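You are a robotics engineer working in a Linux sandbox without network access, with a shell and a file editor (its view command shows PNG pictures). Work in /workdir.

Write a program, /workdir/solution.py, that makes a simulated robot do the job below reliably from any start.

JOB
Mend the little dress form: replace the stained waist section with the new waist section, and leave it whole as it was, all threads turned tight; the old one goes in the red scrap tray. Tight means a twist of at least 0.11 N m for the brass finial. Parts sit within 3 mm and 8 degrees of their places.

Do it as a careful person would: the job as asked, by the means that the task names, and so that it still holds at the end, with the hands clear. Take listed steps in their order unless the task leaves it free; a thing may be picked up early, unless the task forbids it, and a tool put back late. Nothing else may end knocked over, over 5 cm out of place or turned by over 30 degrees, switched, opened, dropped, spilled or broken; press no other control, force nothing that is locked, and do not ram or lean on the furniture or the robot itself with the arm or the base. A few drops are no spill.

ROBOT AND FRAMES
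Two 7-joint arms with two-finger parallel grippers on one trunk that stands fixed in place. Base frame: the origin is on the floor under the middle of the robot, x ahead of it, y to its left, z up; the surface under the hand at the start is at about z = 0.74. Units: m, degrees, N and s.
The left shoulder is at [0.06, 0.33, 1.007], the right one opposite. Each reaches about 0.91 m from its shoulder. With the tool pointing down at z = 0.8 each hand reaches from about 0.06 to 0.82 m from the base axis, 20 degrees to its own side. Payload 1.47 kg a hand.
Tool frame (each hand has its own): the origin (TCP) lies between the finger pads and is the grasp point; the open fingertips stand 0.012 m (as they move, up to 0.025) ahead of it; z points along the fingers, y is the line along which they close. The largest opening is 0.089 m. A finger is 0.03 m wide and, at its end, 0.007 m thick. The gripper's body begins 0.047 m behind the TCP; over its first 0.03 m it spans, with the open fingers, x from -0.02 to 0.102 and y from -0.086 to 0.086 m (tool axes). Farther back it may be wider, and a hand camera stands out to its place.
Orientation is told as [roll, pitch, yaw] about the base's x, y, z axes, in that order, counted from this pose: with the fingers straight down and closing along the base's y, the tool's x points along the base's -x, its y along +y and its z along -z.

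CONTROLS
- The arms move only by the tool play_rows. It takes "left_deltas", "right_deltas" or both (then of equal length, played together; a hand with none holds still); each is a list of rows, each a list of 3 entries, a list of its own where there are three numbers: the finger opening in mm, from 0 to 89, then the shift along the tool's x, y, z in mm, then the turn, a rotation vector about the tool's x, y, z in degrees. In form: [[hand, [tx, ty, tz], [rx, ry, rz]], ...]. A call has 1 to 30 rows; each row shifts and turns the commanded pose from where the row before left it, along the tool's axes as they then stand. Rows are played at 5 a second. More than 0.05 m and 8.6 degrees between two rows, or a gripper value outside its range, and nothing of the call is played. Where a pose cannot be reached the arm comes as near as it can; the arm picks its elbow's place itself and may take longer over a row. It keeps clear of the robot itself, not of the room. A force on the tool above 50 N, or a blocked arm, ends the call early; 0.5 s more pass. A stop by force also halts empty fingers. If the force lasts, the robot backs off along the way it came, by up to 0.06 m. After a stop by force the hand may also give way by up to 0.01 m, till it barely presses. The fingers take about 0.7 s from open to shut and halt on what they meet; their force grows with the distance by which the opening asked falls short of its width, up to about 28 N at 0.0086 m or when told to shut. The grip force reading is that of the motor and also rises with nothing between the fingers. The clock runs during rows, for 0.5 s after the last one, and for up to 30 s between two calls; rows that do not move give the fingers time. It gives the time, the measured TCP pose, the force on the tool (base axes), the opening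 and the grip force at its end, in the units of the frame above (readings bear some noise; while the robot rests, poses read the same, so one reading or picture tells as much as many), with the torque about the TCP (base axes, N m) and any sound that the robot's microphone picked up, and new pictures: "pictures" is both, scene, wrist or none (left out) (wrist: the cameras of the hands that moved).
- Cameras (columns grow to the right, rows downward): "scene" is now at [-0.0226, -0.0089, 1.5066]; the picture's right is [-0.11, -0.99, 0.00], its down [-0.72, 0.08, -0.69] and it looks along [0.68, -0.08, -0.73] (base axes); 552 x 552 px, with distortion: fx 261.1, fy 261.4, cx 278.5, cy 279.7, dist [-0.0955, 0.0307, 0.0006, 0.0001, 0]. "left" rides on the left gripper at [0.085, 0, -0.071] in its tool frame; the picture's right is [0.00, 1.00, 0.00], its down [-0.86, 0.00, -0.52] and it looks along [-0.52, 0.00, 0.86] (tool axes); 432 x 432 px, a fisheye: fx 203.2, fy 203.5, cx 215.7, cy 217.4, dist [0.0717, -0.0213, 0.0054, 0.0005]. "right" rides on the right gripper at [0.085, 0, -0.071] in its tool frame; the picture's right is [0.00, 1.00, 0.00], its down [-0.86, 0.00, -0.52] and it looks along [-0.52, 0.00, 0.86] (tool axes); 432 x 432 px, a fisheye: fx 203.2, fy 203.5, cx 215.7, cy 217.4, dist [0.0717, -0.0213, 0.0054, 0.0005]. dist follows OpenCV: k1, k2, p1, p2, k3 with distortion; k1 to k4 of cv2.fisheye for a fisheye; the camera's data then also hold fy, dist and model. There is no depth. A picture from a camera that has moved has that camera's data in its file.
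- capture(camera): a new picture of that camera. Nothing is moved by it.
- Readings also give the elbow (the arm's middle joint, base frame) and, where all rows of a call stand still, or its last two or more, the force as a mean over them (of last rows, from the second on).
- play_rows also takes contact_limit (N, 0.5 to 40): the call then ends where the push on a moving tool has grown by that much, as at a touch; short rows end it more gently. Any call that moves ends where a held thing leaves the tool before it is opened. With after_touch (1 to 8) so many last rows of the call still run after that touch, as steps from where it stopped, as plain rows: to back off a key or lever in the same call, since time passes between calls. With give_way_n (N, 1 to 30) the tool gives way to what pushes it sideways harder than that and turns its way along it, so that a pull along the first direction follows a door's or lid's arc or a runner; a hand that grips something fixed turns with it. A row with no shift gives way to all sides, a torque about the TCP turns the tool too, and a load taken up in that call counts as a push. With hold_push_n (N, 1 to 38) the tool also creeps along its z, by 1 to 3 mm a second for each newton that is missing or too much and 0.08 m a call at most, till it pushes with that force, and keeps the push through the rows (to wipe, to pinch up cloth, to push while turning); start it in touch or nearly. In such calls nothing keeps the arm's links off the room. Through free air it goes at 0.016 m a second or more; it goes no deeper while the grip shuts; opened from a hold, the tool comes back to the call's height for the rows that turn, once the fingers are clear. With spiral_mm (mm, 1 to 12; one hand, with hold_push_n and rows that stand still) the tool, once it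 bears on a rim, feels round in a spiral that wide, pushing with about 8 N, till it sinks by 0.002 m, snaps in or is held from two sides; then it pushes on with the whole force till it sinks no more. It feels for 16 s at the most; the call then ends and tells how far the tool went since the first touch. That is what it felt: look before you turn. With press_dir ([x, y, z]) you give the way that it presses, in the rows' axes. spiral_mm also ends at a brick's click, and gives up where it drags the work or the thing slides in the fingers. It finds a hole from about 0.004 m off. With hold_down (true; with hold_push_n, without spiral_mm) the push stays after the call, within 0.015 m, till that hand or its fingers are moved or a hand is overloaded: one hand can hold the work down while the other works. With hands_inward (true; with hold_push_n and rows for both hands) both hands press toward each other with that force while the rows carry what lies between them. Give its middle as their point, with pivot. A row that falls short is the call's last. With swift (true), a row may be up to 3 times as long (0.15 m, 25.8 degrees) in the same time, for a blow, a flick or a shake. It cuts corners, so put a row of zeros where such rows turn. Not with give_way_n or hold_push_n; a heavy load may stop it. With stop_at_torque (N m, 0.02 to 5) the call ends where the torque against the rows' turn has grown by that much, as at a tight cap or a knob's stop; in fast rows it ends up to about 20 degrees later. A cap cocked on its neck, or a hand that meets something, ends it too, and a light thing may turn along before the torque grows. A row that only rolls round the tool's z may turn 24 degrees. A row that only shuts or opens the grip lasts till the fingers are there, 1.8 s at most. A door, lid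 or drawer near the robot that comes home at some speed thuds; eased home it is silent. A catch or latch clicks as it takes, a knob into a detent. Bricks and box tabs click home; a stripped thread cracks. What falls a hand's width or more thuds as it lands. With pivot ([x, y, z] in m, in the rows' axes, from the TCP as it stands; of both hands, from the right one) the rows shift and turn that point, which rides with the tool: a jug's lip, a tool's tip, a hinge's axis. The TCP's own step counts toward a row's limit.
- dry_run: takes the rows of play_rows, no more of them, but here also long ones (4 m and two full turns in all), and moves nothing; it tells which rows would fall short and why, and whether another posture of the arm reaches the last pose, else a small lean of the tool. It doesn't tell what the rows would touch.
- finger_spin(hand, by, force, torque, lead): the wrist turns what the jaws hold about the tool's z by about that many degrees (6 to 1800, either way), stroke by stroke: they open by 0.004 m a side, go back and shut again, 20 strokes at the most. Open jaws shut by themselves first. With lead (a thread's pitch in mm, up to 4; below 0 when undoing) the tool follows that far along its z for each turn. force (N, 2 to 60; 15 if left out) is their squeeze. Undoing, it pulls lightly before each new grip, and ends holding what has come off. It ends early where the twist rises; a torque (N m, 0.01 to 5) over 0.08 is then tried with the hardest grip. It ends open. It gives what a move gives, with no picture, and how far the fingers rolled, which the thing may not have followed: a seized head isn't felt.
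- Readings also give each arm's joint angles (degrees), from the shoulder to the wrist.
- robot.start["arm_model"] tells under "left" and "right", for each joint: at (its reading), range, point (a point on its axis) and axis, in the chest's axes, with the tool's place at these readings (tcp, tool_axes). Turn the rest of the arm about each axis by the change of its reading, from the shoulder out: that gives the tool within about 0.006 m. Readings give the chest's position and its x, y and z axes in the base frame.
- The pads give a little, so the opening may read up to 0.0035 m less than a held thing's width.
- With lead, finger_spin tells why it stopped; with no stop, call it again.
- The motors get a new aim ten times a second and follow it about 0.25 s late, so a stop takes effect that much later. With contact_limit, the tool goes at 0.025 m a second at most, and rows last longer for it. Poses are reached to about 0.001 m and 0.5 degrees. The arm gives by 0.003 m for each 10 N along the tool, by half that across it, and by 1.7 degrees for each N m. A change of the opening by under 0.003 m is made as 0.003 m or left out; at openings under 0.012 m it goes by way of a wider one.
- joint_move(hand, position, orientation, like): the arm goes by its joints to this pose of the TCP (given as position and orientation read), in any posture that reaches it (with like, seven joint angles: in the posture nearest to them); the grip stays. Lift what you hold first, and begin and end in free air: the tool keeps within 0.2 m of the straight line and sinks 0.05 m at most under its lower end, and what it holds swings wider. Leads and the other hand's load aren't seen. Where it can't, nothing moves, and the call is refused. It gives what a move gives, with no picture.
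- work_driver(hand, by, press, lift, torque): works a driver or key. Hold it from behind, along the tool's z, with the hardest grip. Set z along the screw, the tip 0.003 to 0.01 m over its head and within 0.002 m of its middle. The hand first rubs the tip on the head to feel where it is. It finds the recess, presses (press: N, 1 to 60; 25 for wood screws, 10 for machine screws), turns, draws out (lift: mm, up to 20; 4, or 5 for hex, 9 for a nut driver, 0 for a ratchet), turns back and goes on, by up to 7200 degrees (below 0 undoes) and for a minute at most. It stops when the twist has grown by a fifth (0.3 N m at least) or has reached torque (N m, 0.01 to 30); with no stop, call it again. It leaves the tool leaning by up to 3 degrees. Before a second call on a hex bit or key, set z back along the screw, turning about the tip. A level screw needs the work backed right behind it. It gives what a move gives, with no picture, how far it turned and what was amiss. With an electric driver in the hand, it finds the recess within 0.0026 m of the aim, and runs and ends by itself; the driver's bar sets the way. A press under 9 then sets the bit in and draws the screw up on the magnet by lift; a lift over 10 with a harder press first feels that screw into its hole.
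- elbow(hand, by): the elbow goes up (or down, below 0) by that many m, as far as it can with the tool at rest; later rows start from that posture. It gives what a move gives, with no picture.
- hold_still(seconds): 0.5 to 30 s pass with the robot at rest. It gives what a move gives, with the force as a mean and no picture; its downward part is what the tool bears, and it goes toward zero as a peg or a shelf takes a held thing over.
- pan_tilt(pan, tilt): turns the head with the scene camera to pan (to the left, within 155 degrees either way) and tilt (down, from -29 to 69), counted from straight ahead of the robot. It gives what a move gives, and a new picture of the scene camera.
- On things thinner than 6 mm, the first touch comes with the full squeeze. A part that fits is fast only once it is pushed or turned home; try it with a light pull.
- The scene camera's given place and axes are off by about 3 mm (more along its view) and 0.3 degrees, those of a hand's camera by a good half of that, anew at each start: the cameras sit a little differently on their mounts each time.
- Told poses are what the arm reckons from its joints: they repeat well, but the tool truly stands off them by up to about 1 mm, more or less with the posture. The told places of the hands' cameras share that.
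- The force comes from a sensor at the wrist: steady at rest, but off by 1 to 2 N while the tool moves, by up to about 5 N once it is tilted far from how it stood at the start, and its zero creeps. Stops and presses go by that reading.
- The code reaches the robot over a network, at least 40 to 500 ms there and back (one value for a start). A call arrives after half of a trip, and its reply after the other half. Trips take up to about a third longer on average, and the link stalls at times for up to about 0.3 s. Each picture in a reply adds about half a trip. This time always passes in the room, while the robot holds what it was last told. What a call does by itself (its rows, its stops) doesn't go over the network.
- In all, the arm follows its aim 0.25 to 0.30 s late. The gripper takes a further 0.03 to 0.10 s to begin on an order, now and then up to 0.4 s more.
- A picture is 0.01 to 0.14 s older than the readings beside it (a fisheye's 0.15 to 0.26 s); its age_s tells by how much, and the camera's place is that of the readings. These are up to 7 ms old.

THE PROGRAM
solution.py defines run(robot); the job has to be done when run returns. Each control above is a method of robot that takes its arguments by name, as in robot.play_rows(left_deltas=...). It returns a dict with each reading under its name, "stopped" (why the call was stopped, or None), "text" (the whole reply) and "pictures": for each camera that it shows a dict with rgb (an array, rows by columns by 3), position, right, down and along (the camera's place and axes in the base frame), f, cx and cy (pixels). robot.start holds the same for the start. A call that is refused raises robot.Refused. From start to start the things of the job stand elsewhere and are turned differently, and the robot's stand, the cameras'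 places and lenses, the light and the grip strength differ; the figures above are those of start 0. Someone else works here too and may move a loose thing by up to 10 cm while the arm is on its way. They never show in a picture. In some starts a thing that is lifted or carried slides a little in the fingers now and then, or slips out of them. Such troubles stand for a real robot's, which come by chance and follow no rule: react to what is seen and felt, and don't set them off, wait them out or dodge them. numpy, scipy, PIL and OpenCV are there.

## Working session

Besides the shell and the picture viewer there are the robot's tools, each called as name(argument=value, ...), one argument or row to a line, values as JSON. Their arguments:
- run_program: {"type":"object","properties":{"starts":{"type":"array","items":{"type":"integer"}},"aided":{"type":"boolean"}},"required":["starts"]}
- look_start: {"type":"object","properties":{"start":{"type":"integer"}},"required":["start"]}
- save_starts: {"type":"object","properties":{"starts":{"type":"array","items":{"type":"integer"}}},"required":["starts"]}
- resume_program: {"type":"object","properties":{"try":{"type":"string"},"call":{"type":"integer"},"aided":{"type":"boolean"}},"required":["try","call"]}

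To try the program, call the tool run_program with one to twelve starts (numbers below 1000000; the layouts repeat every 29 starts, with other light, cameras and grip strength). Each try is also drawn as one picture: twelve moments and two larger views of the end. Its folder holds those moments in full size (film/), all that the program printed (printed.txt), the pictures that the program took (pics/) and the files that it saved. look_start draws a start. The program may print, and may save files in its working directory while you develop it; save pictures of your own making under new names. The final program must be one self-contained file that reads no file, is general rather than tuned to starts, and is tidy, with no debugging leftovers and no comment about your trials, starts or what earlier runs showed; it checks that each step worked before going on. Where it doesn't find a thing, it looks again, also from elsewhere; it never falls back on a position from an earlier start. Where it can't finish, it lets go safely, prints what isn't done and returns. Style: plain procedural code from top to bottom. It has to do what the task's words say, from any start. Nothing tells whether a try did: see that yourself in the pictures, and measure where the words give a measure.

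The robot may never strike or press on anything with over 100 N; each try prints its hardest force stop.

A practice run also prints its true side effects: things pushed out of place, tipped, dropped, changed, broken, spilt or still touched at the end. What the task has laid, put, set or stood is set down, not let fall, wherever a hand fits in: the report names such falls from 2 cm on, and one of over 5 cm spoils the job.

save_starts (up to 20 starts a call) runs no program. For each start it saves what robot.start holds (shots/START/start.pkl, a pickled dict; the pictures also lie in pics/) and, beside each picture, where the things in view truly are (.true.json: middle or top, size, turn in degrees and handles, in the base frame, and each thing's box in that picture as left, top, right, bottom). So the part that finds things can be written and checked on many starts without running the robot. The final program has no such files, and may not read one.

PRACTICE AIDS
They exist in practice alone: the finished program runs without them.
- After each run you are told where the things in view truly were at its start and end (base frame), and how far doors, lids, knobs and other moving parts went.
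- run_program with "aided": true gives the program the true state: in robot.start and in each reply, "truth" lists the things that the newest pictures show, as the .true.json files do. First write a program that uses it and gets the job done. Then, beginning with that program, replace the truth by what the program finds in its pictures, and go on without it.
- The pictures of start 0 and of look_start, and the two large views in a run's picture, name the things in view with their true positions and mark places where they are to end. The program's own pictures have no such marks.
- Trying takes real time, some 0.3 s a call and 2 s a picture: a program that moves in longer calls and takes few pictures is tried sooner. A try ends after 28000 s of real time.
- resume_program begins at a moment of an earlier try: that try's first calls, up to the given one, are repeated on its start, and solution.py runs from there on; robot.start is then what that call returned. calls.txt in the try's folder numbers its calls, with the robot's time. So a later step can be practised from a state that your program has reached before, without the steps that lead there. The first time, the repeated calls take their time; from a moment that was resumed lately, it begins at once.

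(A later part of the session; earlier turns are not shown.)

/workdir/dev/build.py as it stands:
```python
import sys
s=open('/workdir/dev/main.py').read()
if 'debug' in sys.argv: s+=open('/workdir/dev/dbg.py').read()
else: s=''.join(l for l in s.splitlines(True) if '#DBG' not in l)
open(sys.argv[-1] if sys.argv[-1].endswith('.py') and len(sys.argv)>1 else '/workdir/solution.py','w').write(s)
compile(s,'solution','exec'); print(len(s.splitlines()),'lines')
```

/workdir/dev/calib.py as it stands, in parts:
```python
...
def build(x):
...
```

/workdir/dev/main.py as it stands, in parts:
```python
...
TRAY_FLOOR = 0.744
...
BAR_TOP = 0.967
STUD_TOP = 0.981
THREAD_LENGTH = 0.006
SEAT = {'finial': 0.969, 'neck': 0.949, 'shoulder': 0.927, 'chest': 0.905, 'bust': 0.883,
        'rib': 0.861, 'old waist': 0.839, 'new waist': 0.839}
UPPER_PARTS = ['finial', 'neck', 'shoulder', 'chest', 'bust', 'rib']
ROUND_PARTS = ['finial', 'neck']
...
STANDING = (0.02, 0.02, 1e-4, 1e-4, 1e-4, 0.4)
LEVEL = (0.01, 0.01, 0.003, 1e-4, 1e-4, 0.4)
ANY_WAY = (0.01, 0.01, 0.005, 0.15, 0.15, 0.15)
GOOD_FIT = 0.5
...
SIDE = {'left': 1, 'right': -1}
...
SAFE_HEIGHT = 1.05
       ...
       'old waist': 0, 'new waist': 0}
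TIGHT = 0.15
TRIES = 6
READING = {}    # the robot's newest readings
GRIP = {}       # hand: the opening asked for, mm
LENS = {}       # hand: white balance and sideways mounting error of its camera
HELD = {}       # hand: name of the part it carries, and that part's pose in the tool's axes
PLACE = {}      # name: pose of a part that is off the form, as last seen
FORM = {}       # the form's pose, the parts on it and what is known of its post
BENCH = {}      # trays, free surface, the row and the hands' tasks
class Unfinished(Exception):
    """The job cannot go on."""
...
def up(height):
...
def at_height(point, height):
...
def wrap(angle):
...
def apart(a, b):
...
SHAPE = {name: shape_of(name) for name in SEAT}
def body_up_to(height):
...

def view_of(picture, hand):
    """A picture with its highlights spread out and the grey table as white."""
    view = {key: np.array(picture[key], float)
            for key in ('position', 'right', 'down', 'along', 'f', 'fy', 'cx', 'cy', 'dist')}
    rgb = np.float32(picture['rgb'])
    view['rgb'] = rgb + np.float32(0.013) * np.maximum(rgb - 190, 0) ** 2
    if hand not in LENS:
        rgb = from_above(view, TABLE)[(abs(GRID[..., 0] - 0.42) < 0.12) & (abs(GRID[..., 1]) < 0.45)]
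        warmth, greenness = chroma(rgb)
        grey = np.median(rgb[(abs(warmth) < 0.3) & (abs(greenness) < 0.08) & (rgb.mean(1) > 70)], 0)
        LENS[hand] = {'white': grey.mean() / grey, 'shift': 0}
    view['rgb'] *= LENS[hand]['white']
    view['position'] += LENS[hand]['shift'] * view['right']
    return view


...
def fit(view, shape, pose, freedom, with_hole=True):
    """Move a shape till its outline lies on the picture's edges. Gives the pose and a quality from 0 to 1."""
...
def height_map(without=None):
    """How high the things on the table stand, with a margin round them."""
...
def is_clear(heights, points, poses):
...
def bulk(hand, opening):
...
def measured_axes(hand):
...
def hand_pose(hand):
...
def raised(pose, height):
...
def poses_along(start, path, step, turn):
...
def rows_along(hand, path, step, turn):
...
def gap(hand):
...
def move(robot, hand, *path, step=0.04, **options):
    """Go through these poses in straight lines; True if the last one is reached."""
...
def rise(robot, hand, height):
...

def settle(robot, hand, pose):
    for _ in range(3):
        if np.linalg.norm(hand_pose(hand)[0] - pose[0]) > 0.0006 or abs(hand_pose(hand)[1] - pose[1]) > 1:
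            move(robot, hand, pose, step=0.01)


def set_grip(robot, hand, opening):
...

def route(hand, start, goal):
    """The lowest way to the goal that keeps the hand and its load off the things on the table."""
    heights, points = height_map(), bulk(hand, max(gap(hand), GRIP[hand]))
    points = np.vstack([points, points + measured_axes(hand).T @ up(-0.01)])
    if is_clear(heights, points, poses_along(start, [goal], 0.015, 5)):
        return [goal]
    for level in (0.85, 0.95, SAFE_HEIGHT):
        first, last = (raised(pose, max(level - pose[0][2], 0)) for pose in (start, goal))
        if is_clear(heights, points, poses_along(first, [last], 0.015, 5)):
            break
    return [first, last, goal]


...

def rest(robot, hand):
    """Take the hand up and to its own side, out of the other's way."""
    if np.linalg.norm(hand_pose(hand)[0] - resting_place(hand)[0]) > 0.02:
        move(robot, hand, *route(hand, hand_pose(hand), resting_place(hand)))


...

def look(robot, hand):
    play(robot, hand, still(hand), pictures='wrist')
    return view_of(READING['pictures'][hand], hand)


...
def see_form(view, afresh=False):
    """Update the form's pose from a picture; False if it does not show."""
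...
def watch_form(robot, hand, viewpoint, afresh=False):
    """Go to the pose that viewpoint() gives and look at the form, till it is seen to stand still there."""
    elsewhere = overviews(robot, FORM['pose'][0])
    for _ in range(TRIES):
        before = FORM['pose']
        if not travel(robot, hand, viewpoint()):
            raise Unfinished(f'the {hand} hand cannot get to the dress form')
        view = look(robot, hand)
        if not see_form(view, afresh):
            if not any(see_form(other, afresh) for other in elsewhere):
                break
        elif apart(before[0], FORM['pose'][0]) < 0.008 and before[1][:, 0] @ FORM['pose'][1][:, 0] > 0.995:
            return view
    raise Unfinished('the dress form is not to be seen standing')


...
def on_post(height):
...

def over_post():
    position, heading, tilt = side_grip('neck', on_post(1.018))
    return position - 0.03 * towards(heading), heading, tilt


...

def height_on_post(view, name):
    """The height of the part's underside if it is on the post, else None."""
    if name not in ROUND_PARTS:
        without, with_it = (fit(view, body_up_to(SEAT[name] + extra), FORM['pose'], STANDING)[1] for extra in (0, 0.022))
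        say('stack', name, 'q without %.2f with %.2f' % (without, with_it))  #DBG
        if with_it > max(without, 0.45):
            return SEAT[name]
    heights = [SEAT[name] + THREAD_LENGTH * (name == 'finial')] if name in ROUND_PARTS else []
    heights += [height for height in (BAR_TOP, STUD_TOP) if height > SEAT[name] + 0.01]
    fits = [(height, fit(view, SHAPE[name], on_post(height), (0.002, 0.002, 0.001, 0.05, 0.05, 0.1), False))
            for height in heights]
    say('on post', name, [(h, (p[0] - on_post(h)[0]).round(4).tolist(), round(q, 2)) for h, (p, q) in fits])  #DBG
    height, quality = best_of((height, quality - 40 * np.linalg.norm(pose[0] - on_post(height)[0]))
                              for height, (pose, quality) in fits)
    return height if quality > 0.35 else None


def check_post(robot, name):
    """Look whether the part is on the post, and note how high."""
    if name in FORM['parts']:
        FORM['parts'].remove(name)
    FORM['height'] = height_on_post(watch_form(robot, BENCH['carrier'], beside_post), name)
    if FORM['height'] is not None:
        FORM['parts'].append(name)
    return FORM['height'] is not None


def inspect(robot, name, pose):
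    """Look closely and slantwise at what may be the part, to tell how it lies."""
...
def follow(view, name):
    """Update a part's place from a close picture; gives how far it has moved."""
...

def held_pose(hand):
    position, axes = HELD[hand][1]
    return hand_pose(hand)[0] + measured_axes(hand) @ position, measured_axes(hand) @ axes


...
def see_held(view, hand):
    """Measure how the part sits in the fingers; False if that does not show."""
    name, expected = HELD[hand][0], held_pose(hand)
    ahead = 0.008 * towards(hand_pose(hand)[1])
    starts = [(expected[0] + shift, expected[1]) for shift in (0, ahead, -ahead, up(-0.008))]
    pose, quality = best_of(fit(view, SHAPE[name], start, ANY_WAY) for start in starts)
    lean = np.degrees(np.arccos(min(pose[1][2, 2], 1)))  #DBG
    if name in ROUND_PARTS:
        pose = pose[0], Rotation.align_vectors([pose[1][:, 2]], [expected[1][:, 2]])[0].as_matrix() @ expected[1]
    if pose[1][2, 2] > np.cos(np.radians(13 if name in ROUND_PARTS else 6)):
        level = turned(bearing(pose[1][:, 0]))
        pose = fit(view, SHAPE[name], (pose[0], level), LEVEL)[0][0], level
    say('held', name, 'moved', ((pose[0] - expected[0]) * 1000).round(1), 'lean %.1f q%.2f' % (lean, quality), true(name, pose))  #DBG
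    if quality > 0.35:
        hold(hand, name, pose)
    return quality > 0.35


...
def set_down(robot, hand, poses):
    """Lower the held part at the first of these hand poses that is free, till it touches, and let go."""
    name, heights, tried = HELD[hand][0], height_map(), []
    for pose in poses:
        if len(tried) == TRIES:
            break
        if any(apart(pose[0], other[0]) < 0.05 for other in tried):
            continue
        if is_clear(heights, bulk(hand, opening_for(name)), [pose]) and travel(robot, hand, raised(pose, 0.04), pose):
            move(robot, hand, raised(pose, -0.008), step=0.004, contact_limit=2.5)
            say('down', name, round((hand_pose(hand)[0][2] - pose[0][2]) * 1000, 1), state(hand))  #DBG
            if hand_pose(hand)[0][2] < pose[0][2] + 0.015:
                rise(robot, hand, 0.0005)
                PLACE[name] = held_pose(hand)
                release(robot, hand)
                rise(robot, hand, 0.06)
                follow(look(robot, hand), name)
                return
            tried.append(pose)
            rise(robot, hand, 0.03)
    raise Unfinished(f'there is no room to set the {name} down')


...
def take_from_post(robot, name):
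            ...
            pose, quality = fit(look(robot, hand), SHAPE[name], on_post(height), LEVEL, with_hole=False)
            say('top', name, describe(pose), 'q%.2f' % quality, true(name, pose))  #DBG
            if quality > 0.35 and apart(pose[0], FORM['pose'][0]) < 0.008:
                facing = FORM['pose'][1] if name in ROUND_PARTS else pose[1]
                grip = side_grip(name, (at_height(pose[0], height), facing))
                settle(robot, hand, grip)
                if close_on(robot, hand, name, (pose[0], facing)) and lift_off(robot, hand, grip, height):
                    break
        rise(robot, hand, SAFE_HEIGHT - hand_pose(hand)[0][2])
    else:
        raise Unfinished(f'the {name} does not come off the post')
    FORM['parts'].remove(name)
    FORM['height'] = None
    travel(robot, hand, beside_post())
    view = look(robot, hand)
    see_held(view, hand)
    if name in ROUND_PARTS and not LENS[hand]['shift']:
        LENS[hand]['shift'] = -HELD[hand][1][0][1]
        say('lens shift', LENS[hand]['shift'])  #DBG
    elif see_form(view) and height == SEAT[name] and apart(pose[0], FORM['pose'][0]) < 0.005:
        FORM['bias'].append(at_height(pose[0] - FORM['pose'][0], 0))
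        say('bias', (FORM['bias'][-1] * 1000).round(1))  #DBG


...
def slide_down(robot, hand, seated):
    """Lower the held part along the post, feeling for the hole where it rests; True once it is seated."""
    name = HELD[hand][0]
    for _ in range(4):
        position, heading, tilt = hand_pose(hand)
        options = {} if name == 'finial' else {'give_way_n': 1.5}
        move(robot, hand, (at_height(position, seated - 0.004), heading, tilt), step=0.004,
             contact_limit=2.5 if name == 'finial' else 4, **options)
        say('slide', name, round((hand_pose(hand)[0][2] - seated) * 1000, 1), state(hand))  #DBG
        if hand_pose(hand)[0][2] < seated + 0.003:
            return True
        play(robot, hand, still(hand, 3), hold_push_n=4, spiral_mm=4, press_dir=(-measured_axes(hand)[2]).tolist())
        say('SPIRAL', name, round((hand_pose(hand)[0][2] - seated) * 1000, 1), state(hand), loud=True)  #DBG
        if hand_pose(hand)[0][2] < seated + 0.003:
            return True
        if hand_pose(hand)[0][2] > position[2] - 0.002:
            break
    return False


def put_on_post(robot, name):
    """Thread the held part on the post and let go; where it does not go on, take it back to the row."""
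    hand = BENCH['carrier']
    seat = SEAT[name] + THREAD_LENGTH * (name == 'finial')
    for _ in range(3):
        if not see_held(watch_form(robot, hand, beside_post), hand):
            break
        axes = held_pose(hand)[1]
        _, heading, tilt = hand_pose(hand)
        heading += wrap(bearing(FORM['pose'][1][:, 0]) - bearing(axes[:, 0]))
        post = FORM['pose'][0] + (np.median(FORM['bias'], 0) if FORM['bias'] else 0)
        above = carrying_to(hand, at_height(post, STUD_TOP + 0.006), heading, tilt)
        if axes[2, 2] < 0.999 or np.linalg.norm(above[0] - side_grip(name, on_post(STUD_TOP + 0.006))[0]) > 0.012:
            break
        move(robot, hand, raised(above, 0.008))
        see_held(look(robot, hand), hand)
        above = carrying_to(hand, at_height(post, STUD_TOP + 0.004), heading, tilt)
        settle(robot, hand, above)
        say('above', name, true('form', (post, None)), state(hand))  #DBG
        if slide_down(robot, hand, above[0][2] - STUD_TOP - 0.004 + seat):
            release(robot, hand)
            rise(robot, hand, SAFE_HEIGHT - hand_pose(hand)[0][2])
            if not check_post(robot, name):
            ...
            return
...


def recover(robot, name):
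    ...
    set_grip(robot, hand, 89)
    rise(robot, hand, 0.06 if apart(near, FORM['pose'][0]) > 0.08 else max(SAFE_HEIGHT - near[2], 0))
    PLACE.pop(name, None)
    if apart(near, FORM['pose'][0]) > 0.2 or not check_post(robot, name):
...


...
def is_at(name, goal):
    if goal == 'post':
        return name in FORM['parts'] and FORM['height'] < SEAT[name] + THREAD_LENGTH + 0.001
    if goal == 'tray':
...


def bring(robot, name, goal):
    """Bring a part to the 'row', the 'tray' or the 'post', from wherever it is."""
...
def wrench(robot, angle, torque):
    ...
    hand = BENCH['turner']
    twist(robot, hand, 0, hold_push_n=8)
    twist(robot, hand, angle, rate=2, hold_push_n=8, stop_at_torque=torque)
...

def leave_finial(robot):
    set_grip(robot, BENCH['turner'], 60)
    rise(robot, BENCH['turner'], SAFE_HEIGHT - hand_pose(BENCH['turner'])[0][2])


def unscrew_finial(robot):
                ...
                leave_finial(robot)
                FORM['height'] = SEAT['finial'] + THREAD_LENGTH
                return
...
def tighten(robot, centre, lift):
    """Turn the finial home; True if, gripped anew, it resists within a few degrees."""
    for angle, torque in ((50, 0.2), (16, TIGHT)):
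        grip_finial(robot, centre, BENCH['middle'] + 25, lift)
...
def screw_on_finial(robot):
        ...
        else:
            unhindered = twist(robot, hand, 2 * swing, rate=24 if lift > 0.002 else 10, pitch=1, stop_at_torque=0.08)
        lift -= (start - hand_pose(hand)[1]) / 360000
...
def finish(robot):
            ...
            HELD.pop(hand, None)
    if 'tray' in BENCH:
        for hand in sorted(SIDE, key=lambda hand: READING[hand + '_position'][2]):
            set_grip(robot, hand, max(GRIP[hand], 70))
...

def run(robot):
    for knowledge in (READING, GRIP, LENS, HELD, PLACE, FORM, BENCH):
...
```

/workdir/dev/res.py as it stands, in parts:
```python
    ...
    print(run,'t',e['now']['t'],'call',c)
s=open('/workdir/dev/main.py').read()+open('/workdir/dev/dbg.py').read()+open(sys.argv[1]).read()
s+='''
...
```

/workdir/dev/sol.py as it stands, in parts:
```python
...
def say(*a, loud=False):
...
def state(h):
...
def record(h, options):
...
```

```bash
cd /workdir && cat > dev/ed.py <<'E'
p='/workdir/dev/main.py'; s=open(p).read()
def rep(a,b,n=1):
    global s
    assert s.count(a)==n,(s.count(a),a)
    s=s.replace(a,b)
def between(a,b,new):
    global s
    assert s.count(a)==1,(s.count(a),a)
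    i=s.index(a); j=s.index(b,i); s=s[:i]+new+s[j:]
def done():
    open(p,'w').write(s)
    import os; os.system('cd /workdir; python3 dev/build.py debug dev/sol.py && python3 dev/build.py debug')
E
cat > dev/e1.py <<'E'
from ed import *
rep("white balance and sideways mounting error of its camera","white balance and mounting error of its camera")
rep("LENS[hand] = {'white': grey.mean() / grey, 'shift': 0}","LENS[hand] = {'white': grey.mean() / grey, 'shift': np.zeros(3), 'checks': 0}")
rep("    view['position'] += LENS[hand]['shift'] * view['right']\n","    view['position'] += LENS[hand]['shift'] @ camera_axes(view)\n")
rep('''def view_of(picture, hand):''','''def camera_axes(view):
    return np.array([view['right'], view['down'], view['along']])


def view_of(picture, hand):''')
between('def route(hand, start, goal):','def look(robot, hand):','''def route(hand, goal):
    """The lowest way to the goal that keeps the hand and its load off the things on the table."""
    start, heights, points = hand_pose(hand), height_map(), bulk(hand, max(gap(hand), GRIP[hand]))
    points = np.vstack([points, points + measured_axes(hand).T @ up(-0.01)])
    if is_clear(heights, points, poses_along(start, [goal], 0.015, 5)):
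        return [goal]
    for level in (0.85, 0.95, SAFE_HEIGHT):
        first, last = (raised(pose, max(level - pose[0][2], 0)) for pose in (start, goal))
        if is_clear(heights, points, poses_along(first, [last], 0.015, 5)):
            break
    return [first, last, goal]


def go_to(robot, hand, goal, *onward):
    """Go to the goal if it and the onward poses are in reach from the arm's posture; True once there."""
    way = route(hand, goal)
    try:
        trial = robot.dry_run(**{hand + '_deltas': rows_along(hand, [*way, *onward], 0.25, 40)})
    except robot.Refused:
        return False
    return 'every row is in reach' in trial['text'] and move(robot, hand, *way)


def rest(robot, hand):
    """Take the hand up and to its own side, out of the other's way, and unwind the arm if need be."""
    position, heading = np.array([0.27, 0.45 * SIDE[hand], 1.27]), -130 * SIDE[hand]
    there = np.linalg.norm(hand_pose(hand)[0] - position) < 0.02 or go_to(robot, hand, (position, heading, 0))
    if not there or READING[hand + '_joint angles'][5] < 0:
        rise_to(robot, hand, 1.17)
        say('UNWIND', state(hand), READING[hand + '_joint angles'], loud=True)  #DBG
        if hand_pose(hand)[0][2] < 1.08:
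            raise Unfinished(f'the {hand} arm cannot get clear of the table')
        READING.update(robot.joint_move(hand=hand, position=position.tolist(), orientation=[0, 0, wrap(heading + 180)],
                                        like=robot.start[hand + '_joint angles']))
        record(hand, {})  #DBG


def travel(robot, hand, goal, *onward):
    """Go to the goal with the other hand out of the way, an empty hand also by way of its resting place."""
    if any(abs(heading + 40 * SIDE[hand]) > 165 for _, heading, _ in (goal, *onward)):
        return False
    rest(robot, 'left' if hand == 'right' else 'right')
    if go_to(robot, hand, goal, *onward):
        return True
    if hand in HELD:
        return False
    rest(robot, hand)
    return go_to(robot, hand, goal, *onward)


''')
rep('''def settle(robot, hand, pose):''','''def rise_to(robot, hand, height):
    if hand_pose(hand)[0][2] < height - 0.002:
        rise(robot, hand, height - hand_pose(hand)[0][2])


def settle(robot, hand, pose):''')
rep("        rise(robot, hand, SAFE_HEIGHT - hand_pose(hand)[0][2])\n    else:","        rise_to(robot, hand, SAFE_HEIGHT)\n    else:")
rep("            rise(robot, hand, SAFE_HEIGHT - hand_pose(hand)[0][2])\n","            rise_to(robot, hand, SAFE_HEIGHT)\n")
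rep("    rise(robot, hand, 0.06 if apart(near, FORM['pose'][0]) > 0.08 else max(SAFE_HEIGHT - near[2], 0))\n","    rise_to(robot, hand, near[2] + 0.06 if apart(near, FORM['pose'][0]) > 0.08 else SAFE_HEIGHT)\n")
rep("    rise(robot, BENCH['turner'], SAFE_HEIGHT - hand_pose(BENCH['turner'])[0][2])\n","    rise_to(robot, BENCH['turner'], SAFE_HEIGHT)\n")
rep('''            raise Unfinished(f'the {hand} hand cannot get to the dress form')
''','''            rest(robot, hand)
            continue
''')
between('def height_on_post(view, name):','def check_post(robot, name):','''def height_on_post(view, name):
    """The height of the part's underside if it is on the post, else None."""
    seat, scores = loose_seat(name), {}
    for height in [seat] + [height for height in (BAR_TOP, STUD_TOP) if height > seat]:
        expected, gain = on_post(height), 0
        if height == seat and name not in ROUND_PARTS:
            without, with_it = (fit(view, body_up_to(top), FORM['pose'], STANDING) for top in (seat, seat + 0.022))
            expected, gain = (at_height(with_it[0][0], seat), with_it[0][1]), with_it[1] - without[1]
        pose, quality = fit(view, SHAPE[name], expected, NEAR_BY, with_hole=False)
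        scores[height] = quality + gain - 40 * np.linalg.norm(pose[0] - expected[0])
    say('on post', name, {h: round(q, 2) for h, q in scores.items()})  #DBG
    return max(scores, key=scores.get) if max(scores.values()) > 0.41 else None


''')
rep("ANY_WAY = ","NEAR_BY = (0.002, 0.002, 0.001, 0.03, 0.03, 0.07)\nANY_WAY = ")
rep('''def over_post():''','''def loose_seat(name):
    """The height to which the part slides down the post."""
    return SEAT[name] + THREAD_LENGTH * (name == 'finial')


def over_post():''')
rep("    seat = SEAT[name] + THREAD_LENGTH * (name == 'finial')\n","")
rep("above[0][2] - STUD_TOP - 0.004 + seat)","above[0][2] - STUD_TOP - 0.004 + loose_seat(name))")
rep("FORM['height'] = SEAT['finial'] + THREAD_LENGTH","FORM['height'] = loose_seat('finial')")
rep("FORM['height'] < SEAT[name] + THREAD_LENGTH + 0.001","FORM['height'] == loose_seat(name)")
rep('''        pose = fit(view, SHAPE[name], (pose[0], level), LEVEL)[0][0], level
''','''        position = fit(view, SHAPE[name], (pose[0], level), LEVEL)[0][0]
        has_slid = abs(position[2] - expected[0][2]) > 0.004
        pose = position if has_slid else at_height(position, expected[0][2]), level
''')
rep('''                follow(look(robot, hand), name)
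                return
''','''                view = look(robot, hand)
                follow(view, name)
                check_camera(view, hand, name)
                return
''')
rep('''def held_pose(hand):''','''def check_camera(view, hand, name):
    """A section on the table stands at a known height: correct the camera's place by it."""
    if name in UPPER_PARTS and name not in ROUND_PARTS and LENS[hand]['checks'] < 4:
        error = fit(view, SHAPE[name], PLACE[name], LEVEL)[0][0][2] - PLACE[name][0][2]
        LENS[hand]['checks'] += 1
        LENS[hand]['shift'] = LENS[hand]['shift'] - camera_axes(view) @ up(error / LENS[hand]['checks'])
        say('lens', LENS[hand]['shift'] * 1000)  #DBG


def held_pose(hand):''')
between("    if name in ROUND_PARTS and not LENS[hand]['shift']:","        FORM['bias'].append",'''    if name in ROUND_PARTS and not LENS[hand]['shift'].any():
        LENS[hand]['shift'] = np.array([-HELD[hand][1][0][1], 0, 0])
        say('lens shift', LENS[hand]['shift'])  #DBG
    elif see_form(view) and LENS[hand]['checks'] and apart(pose[0], FORM['pose'][0]) < 0.005:
''')
rep('''    name = HELD[hand][0]
    for _ in range(4):''','''    name = HELD[hand][0]
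    near_enough = seated + (0.0025 if name == 'finial' else 0.005)
    for _ in range(4):''')
rep("hand_pose(hand)[0][2] < seated + 0.003","hand_pose(hand)[0][2] < near_enough",2)
rep("hold_push_n=8","hold_push_n=4",2)
rep("((50, 0.2), (16, TIGHT))","((50, 0.2), (36, TIGHT))")
rep("TIGHT = 0.15","TIGHT = 0.14")
rep("if gripped anew, it resists within a few degrees","x",0)
rep("True if, gripped anew, it resists within a few degrees.","True if, gripped anew, it still resists with the twist that counts as tight.")
rep("rate=24 if lift > 0.002 else 10","rate=24 if lift > 0.0025 else 8")
between("    if 'tray' in BENCH:\n        for hand in sorted(SIDE","def run(robot):",'''    for hand in sorted(SIDE, key=lambda hand: READING[hand + '_position'][2]) if 'tray' in BENCH else ():
        try:
            set_grip(robot, hand, max(GRIP[hand], 70))
            rise_to(robot, hand, SAFE_HEIGHT)
            rest(robot, hand)
        except (Unfinished, robot.Refused) as reason:
            print(f'The {hand} hand is not back at rest: {reason}.')


''')
done()
E
python3 dev/e1.py; cat > tmp/x.py <<'E'
def go(robot):
    for h in LENS: LENS[h].update(shift=np.zeros(3),checks=0)
    robot.start['left_joint angles']=[65.7, -22.1, -25.0, 108.3, -9.1, 91.8, -137.8]
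    say(inspect(robot, 'new waist', (at_height(BENCH['spares'], TRAY_FLOOR), FORM['pose'][1])))
    bring(robot,'new waist','post')
E
python3 dev/res.py tmp/x.py 020_start2:425
```

```text
1300 lines
1300 lines
020_start2 t 425.3 call ['234', '425.3', 's', 'play_rows']
```

resume_program(
  try="020_start2",
  call=234,
  aided=true,
)

```text
start 2: the program ran to its end; ended at 529 s after 47 calls; force stops 0; side effects: none; picture: runs/022_start2/film.png
truly, at the start (base frame, m): dress form foot middle [0.471, -0.019, 0.86], turned -79.0 degrees; seat section middle [0.473, -0.019, 0.806], turned -79.0 degrees; hip section middle [0.473, -0.019, 0.828], turned -79.0 degrees; new waist section middle [0.562, 0.165, 0.755], turned -91.0 degrees; rib section middle [0.468, -0.02, 0.872], turned -79.0 degrees; bust section middle [0.466, -0.02, 0.894], turned -79.0 degrees; chest section middle [0.467, -0.02, 0.916], turned -79.0 degrees; shoulder section middle [0.471, -0.019, 0.938], turned -79.0 degrees; neck block middle [0.471, -0.019, 0.959], turned -79.0 degrees; brass finial middle [0.471, -0.019, 0.986], turned -79.0 degrees; stained waist section middle [0.471, -0.019, 0.85], turned -79.0 degrees; red scrap tray top [0.523, -0.198, 0.744], turned -104.0 degrees; red scrap tray middle [0.523, -0.198, 0.752], turned -104.0 degrees; green spares tray middle [0.562, 0.165, 0.746], turned -91.0 degrees
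truly, at the end (base frame, m): dress form foot middle [0.471, -0.019, 0.86], turned -79.0 degrees; seat section middle [0.473, -0.019, 0.806], turned -78.0 degrees; hip section middle [0.473, -0.019, 0.828], turned -78.0 degrees; new waist section middle [0.471, -0.02, 0.85], turned -78.0 degrees; rib section middle [0.32, 0.085, 0.751], turned -91.0 degrees; bust section middle [0.32, -0.014, 0.751], turned -91.0 degrees; chest section middle [0.319, -0.12, 0.751], turned -90.0 degrees; shoulder section middle [0.32, -0.231, 0.751], turned -90.0 degrees; neck block middle [0.321, -0.314, 0.75], turned -90.0 degrees; brass finial middle [0.32, -0.384, 0.757], turned -61.0 degrees; stained waist section middle [0.522, -0.196, 0.755], turned -15.0 degrees; red scrap tray top [0.523, -0.199, 0.744], turned -104.0 degrees; green spares tray middle [0.561, 0.165, 0.746], turned -91.0 degrees; red scrap tray middle [0.523, -0.199, 0.752], turned -104.0 degrees; pressing cloth middle [0.519, 0.391, 0.756], its own corners [[0.473, 0.496, 0.741], [0.46, 0.35, 0.74], [0.577, 0.337, 0.741], [0.589, 0.486, 0.741]], 30% lying open
430 SHORT (([ 0.5131, -0.1936,
430 UNWIND l[ 0.5117 -0.1939  
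516 SPIRAL new waist 66.8 l[ 0
```

```bash
cd /workdir && cut -c1-200 runs/022_start2/log.txt | head -30
```

```text
430 SHORT (([ 0.5131, -0.1936,  1.17  ]), (-14.95901926770884), (59.700429211365055)) l[ 0.5117 -0.1939  1.1131] -15/60 F[2.2, 0.0, -0.6] M[-0.01, 0.08, -0.1] g88.4
430 UNWIND l[ 0.5117 -0.1939  1.1131] -15/60 F[2.2, 0.0, -0.6] M[-0.01, 0.08, -0.1] g88.4 [-111.5, -54.7, 162.6, 25.1, 148.8, -60.7, -126.0]
442 inspect new waist [0.5615 0.1645 0.7426] yaw -91 up 1.00 q0.86 | err [-0.2 -0.5 -1.4] true yaw -91.0 tilt 0
442 True
442 ---- new waist post
452 take new waist left (([0.5618, 0.1645, 0.7685]), (89.23429721409792), 0) 0
453 follow new waist [0.561  0.1653 0.7437] yaw -91 up 1.00 q0.92 | err [-0.7  0.3 -0.3] true yaw -91.0 tilt 0
458 follow new waist [0.5613 0.1655 0.7433] yaw -91 up 1.00 q0.86 | err [-0.4  0.5 -0.7] true yaw -91.0 tilt 0
459 grip new waist l[0.5618 0.1641 0.7687] 89/0 F[0.3, -0.1, 0.2] M[0.05, 0.01, -0.02] g46.8
467 down new waist -0.3 l[0.3209 0.1783 0.7646] 91/0 F[-1.2, 0.3, 2.7] M[0.02, -0.03, -0.01] g46.8
472 follow new waist [0.3202 0.1794 0.74  ] yaw -90 up 1.00 q0.90 | err [-0.5  0.4 -0. ] true yaw -90.0 tilt 0
485 take new waist left (([0.3205, 0.1894, 0.7666]), (-90.14139526258055), 60) None
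487 follow new waist [0.3207 0.1782 0.7389] yaw -89 up 1.00 q0.88 | err [-0.  -0.8 -1.1] true yaw -90.0 tilt 0
492 follow new waist [0.3208 0.1787 0.7392] yaw -90 up 1.00 q0.87 | err [ 0.1 -0.3 -0.8] true yaw -90.0 tilt 0
494 grip new waist l[0.3209 0.1892 0.7673] -90/60 F[2.7, 0.6, 0.5] M[0.02, 0.17, -0.33] g46.8
499 form [ 0.4716 -0.0205  0.795 ] -77.5 q0.74 | err [ 0.6 -1.5] true yaw -79.0 tilt 0
499 held new waist moved [0.1 0.7 0. ] lean 0.9 q0.70 | err [ 0.4 -0.4  0.2] true yaw -78.0 tilt 0
502 held new waist moved [0.2 0.2 0. ] lean 1.3 q0.73 | err [ 0.6 -0.6  0.1] true yaw -78.0 tilt 0
504 above new waist | err [ 0.4 -2. ] true yaw -79.0 tilt 0 l[ 0.469  -0.0112  1.0118] -77/60 F[2.8, 0.4, 0.0] M[0.01, 0.19, -0.36] g46.8
506 slide new waist 127.3 l[ 0.4694 -0.0109  0.9935] -77/60 F[2.4, 0.5, 0.0] M[0.02, 0.21, -0.37] g46.8
516 SPIRAL new waist 66.8 l[ 0.4685 -0.0098  0.933 ] -77/60 F[2.8, 0.5, 0.2] M[0.03, 0.2, -0.36] g46.8
521 slide new waist -0.0 l[ 0.4686 -0.0097  0.8662] -77/60 F[2.9, 0.7, 0.6] M[0.0, 0.19, -0.38] g46.8
529 form [ 0.4714 -0.0197  0.795 ] -78.2 q0.53 | err [ 0.4 -0.7] true yaw -79.0 tilt 0
529 on post new waist {0.839: (0.74), 0.967: (0.04), 0.981: (0.02)}
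529 END
```

```bash
cd /workdir && sed -i 's/loud=True)  #DBG\n//' dev/main.py && python3 - <<'E'
p='/workdir/dev/main.py'; s=open(p).read()
s=s.replace("say('SPIRAL', name, round((hand_pose(hand)[0][2] - seated) * 1000, 1), state(hand), loud=True)","say('SPIRAL', name, round((hand_pose(hand)[0][2] - seated) * 1000, 1), state(hand))")
open(p,'w').write(s)
E
python3 dev/build.py debug dev/sol.py && python3 dev/build.py debug; rm -f runs/014_*/log.pkl runs/016_*/log.pkl
```

```text
1300 lines
1300 lines
```

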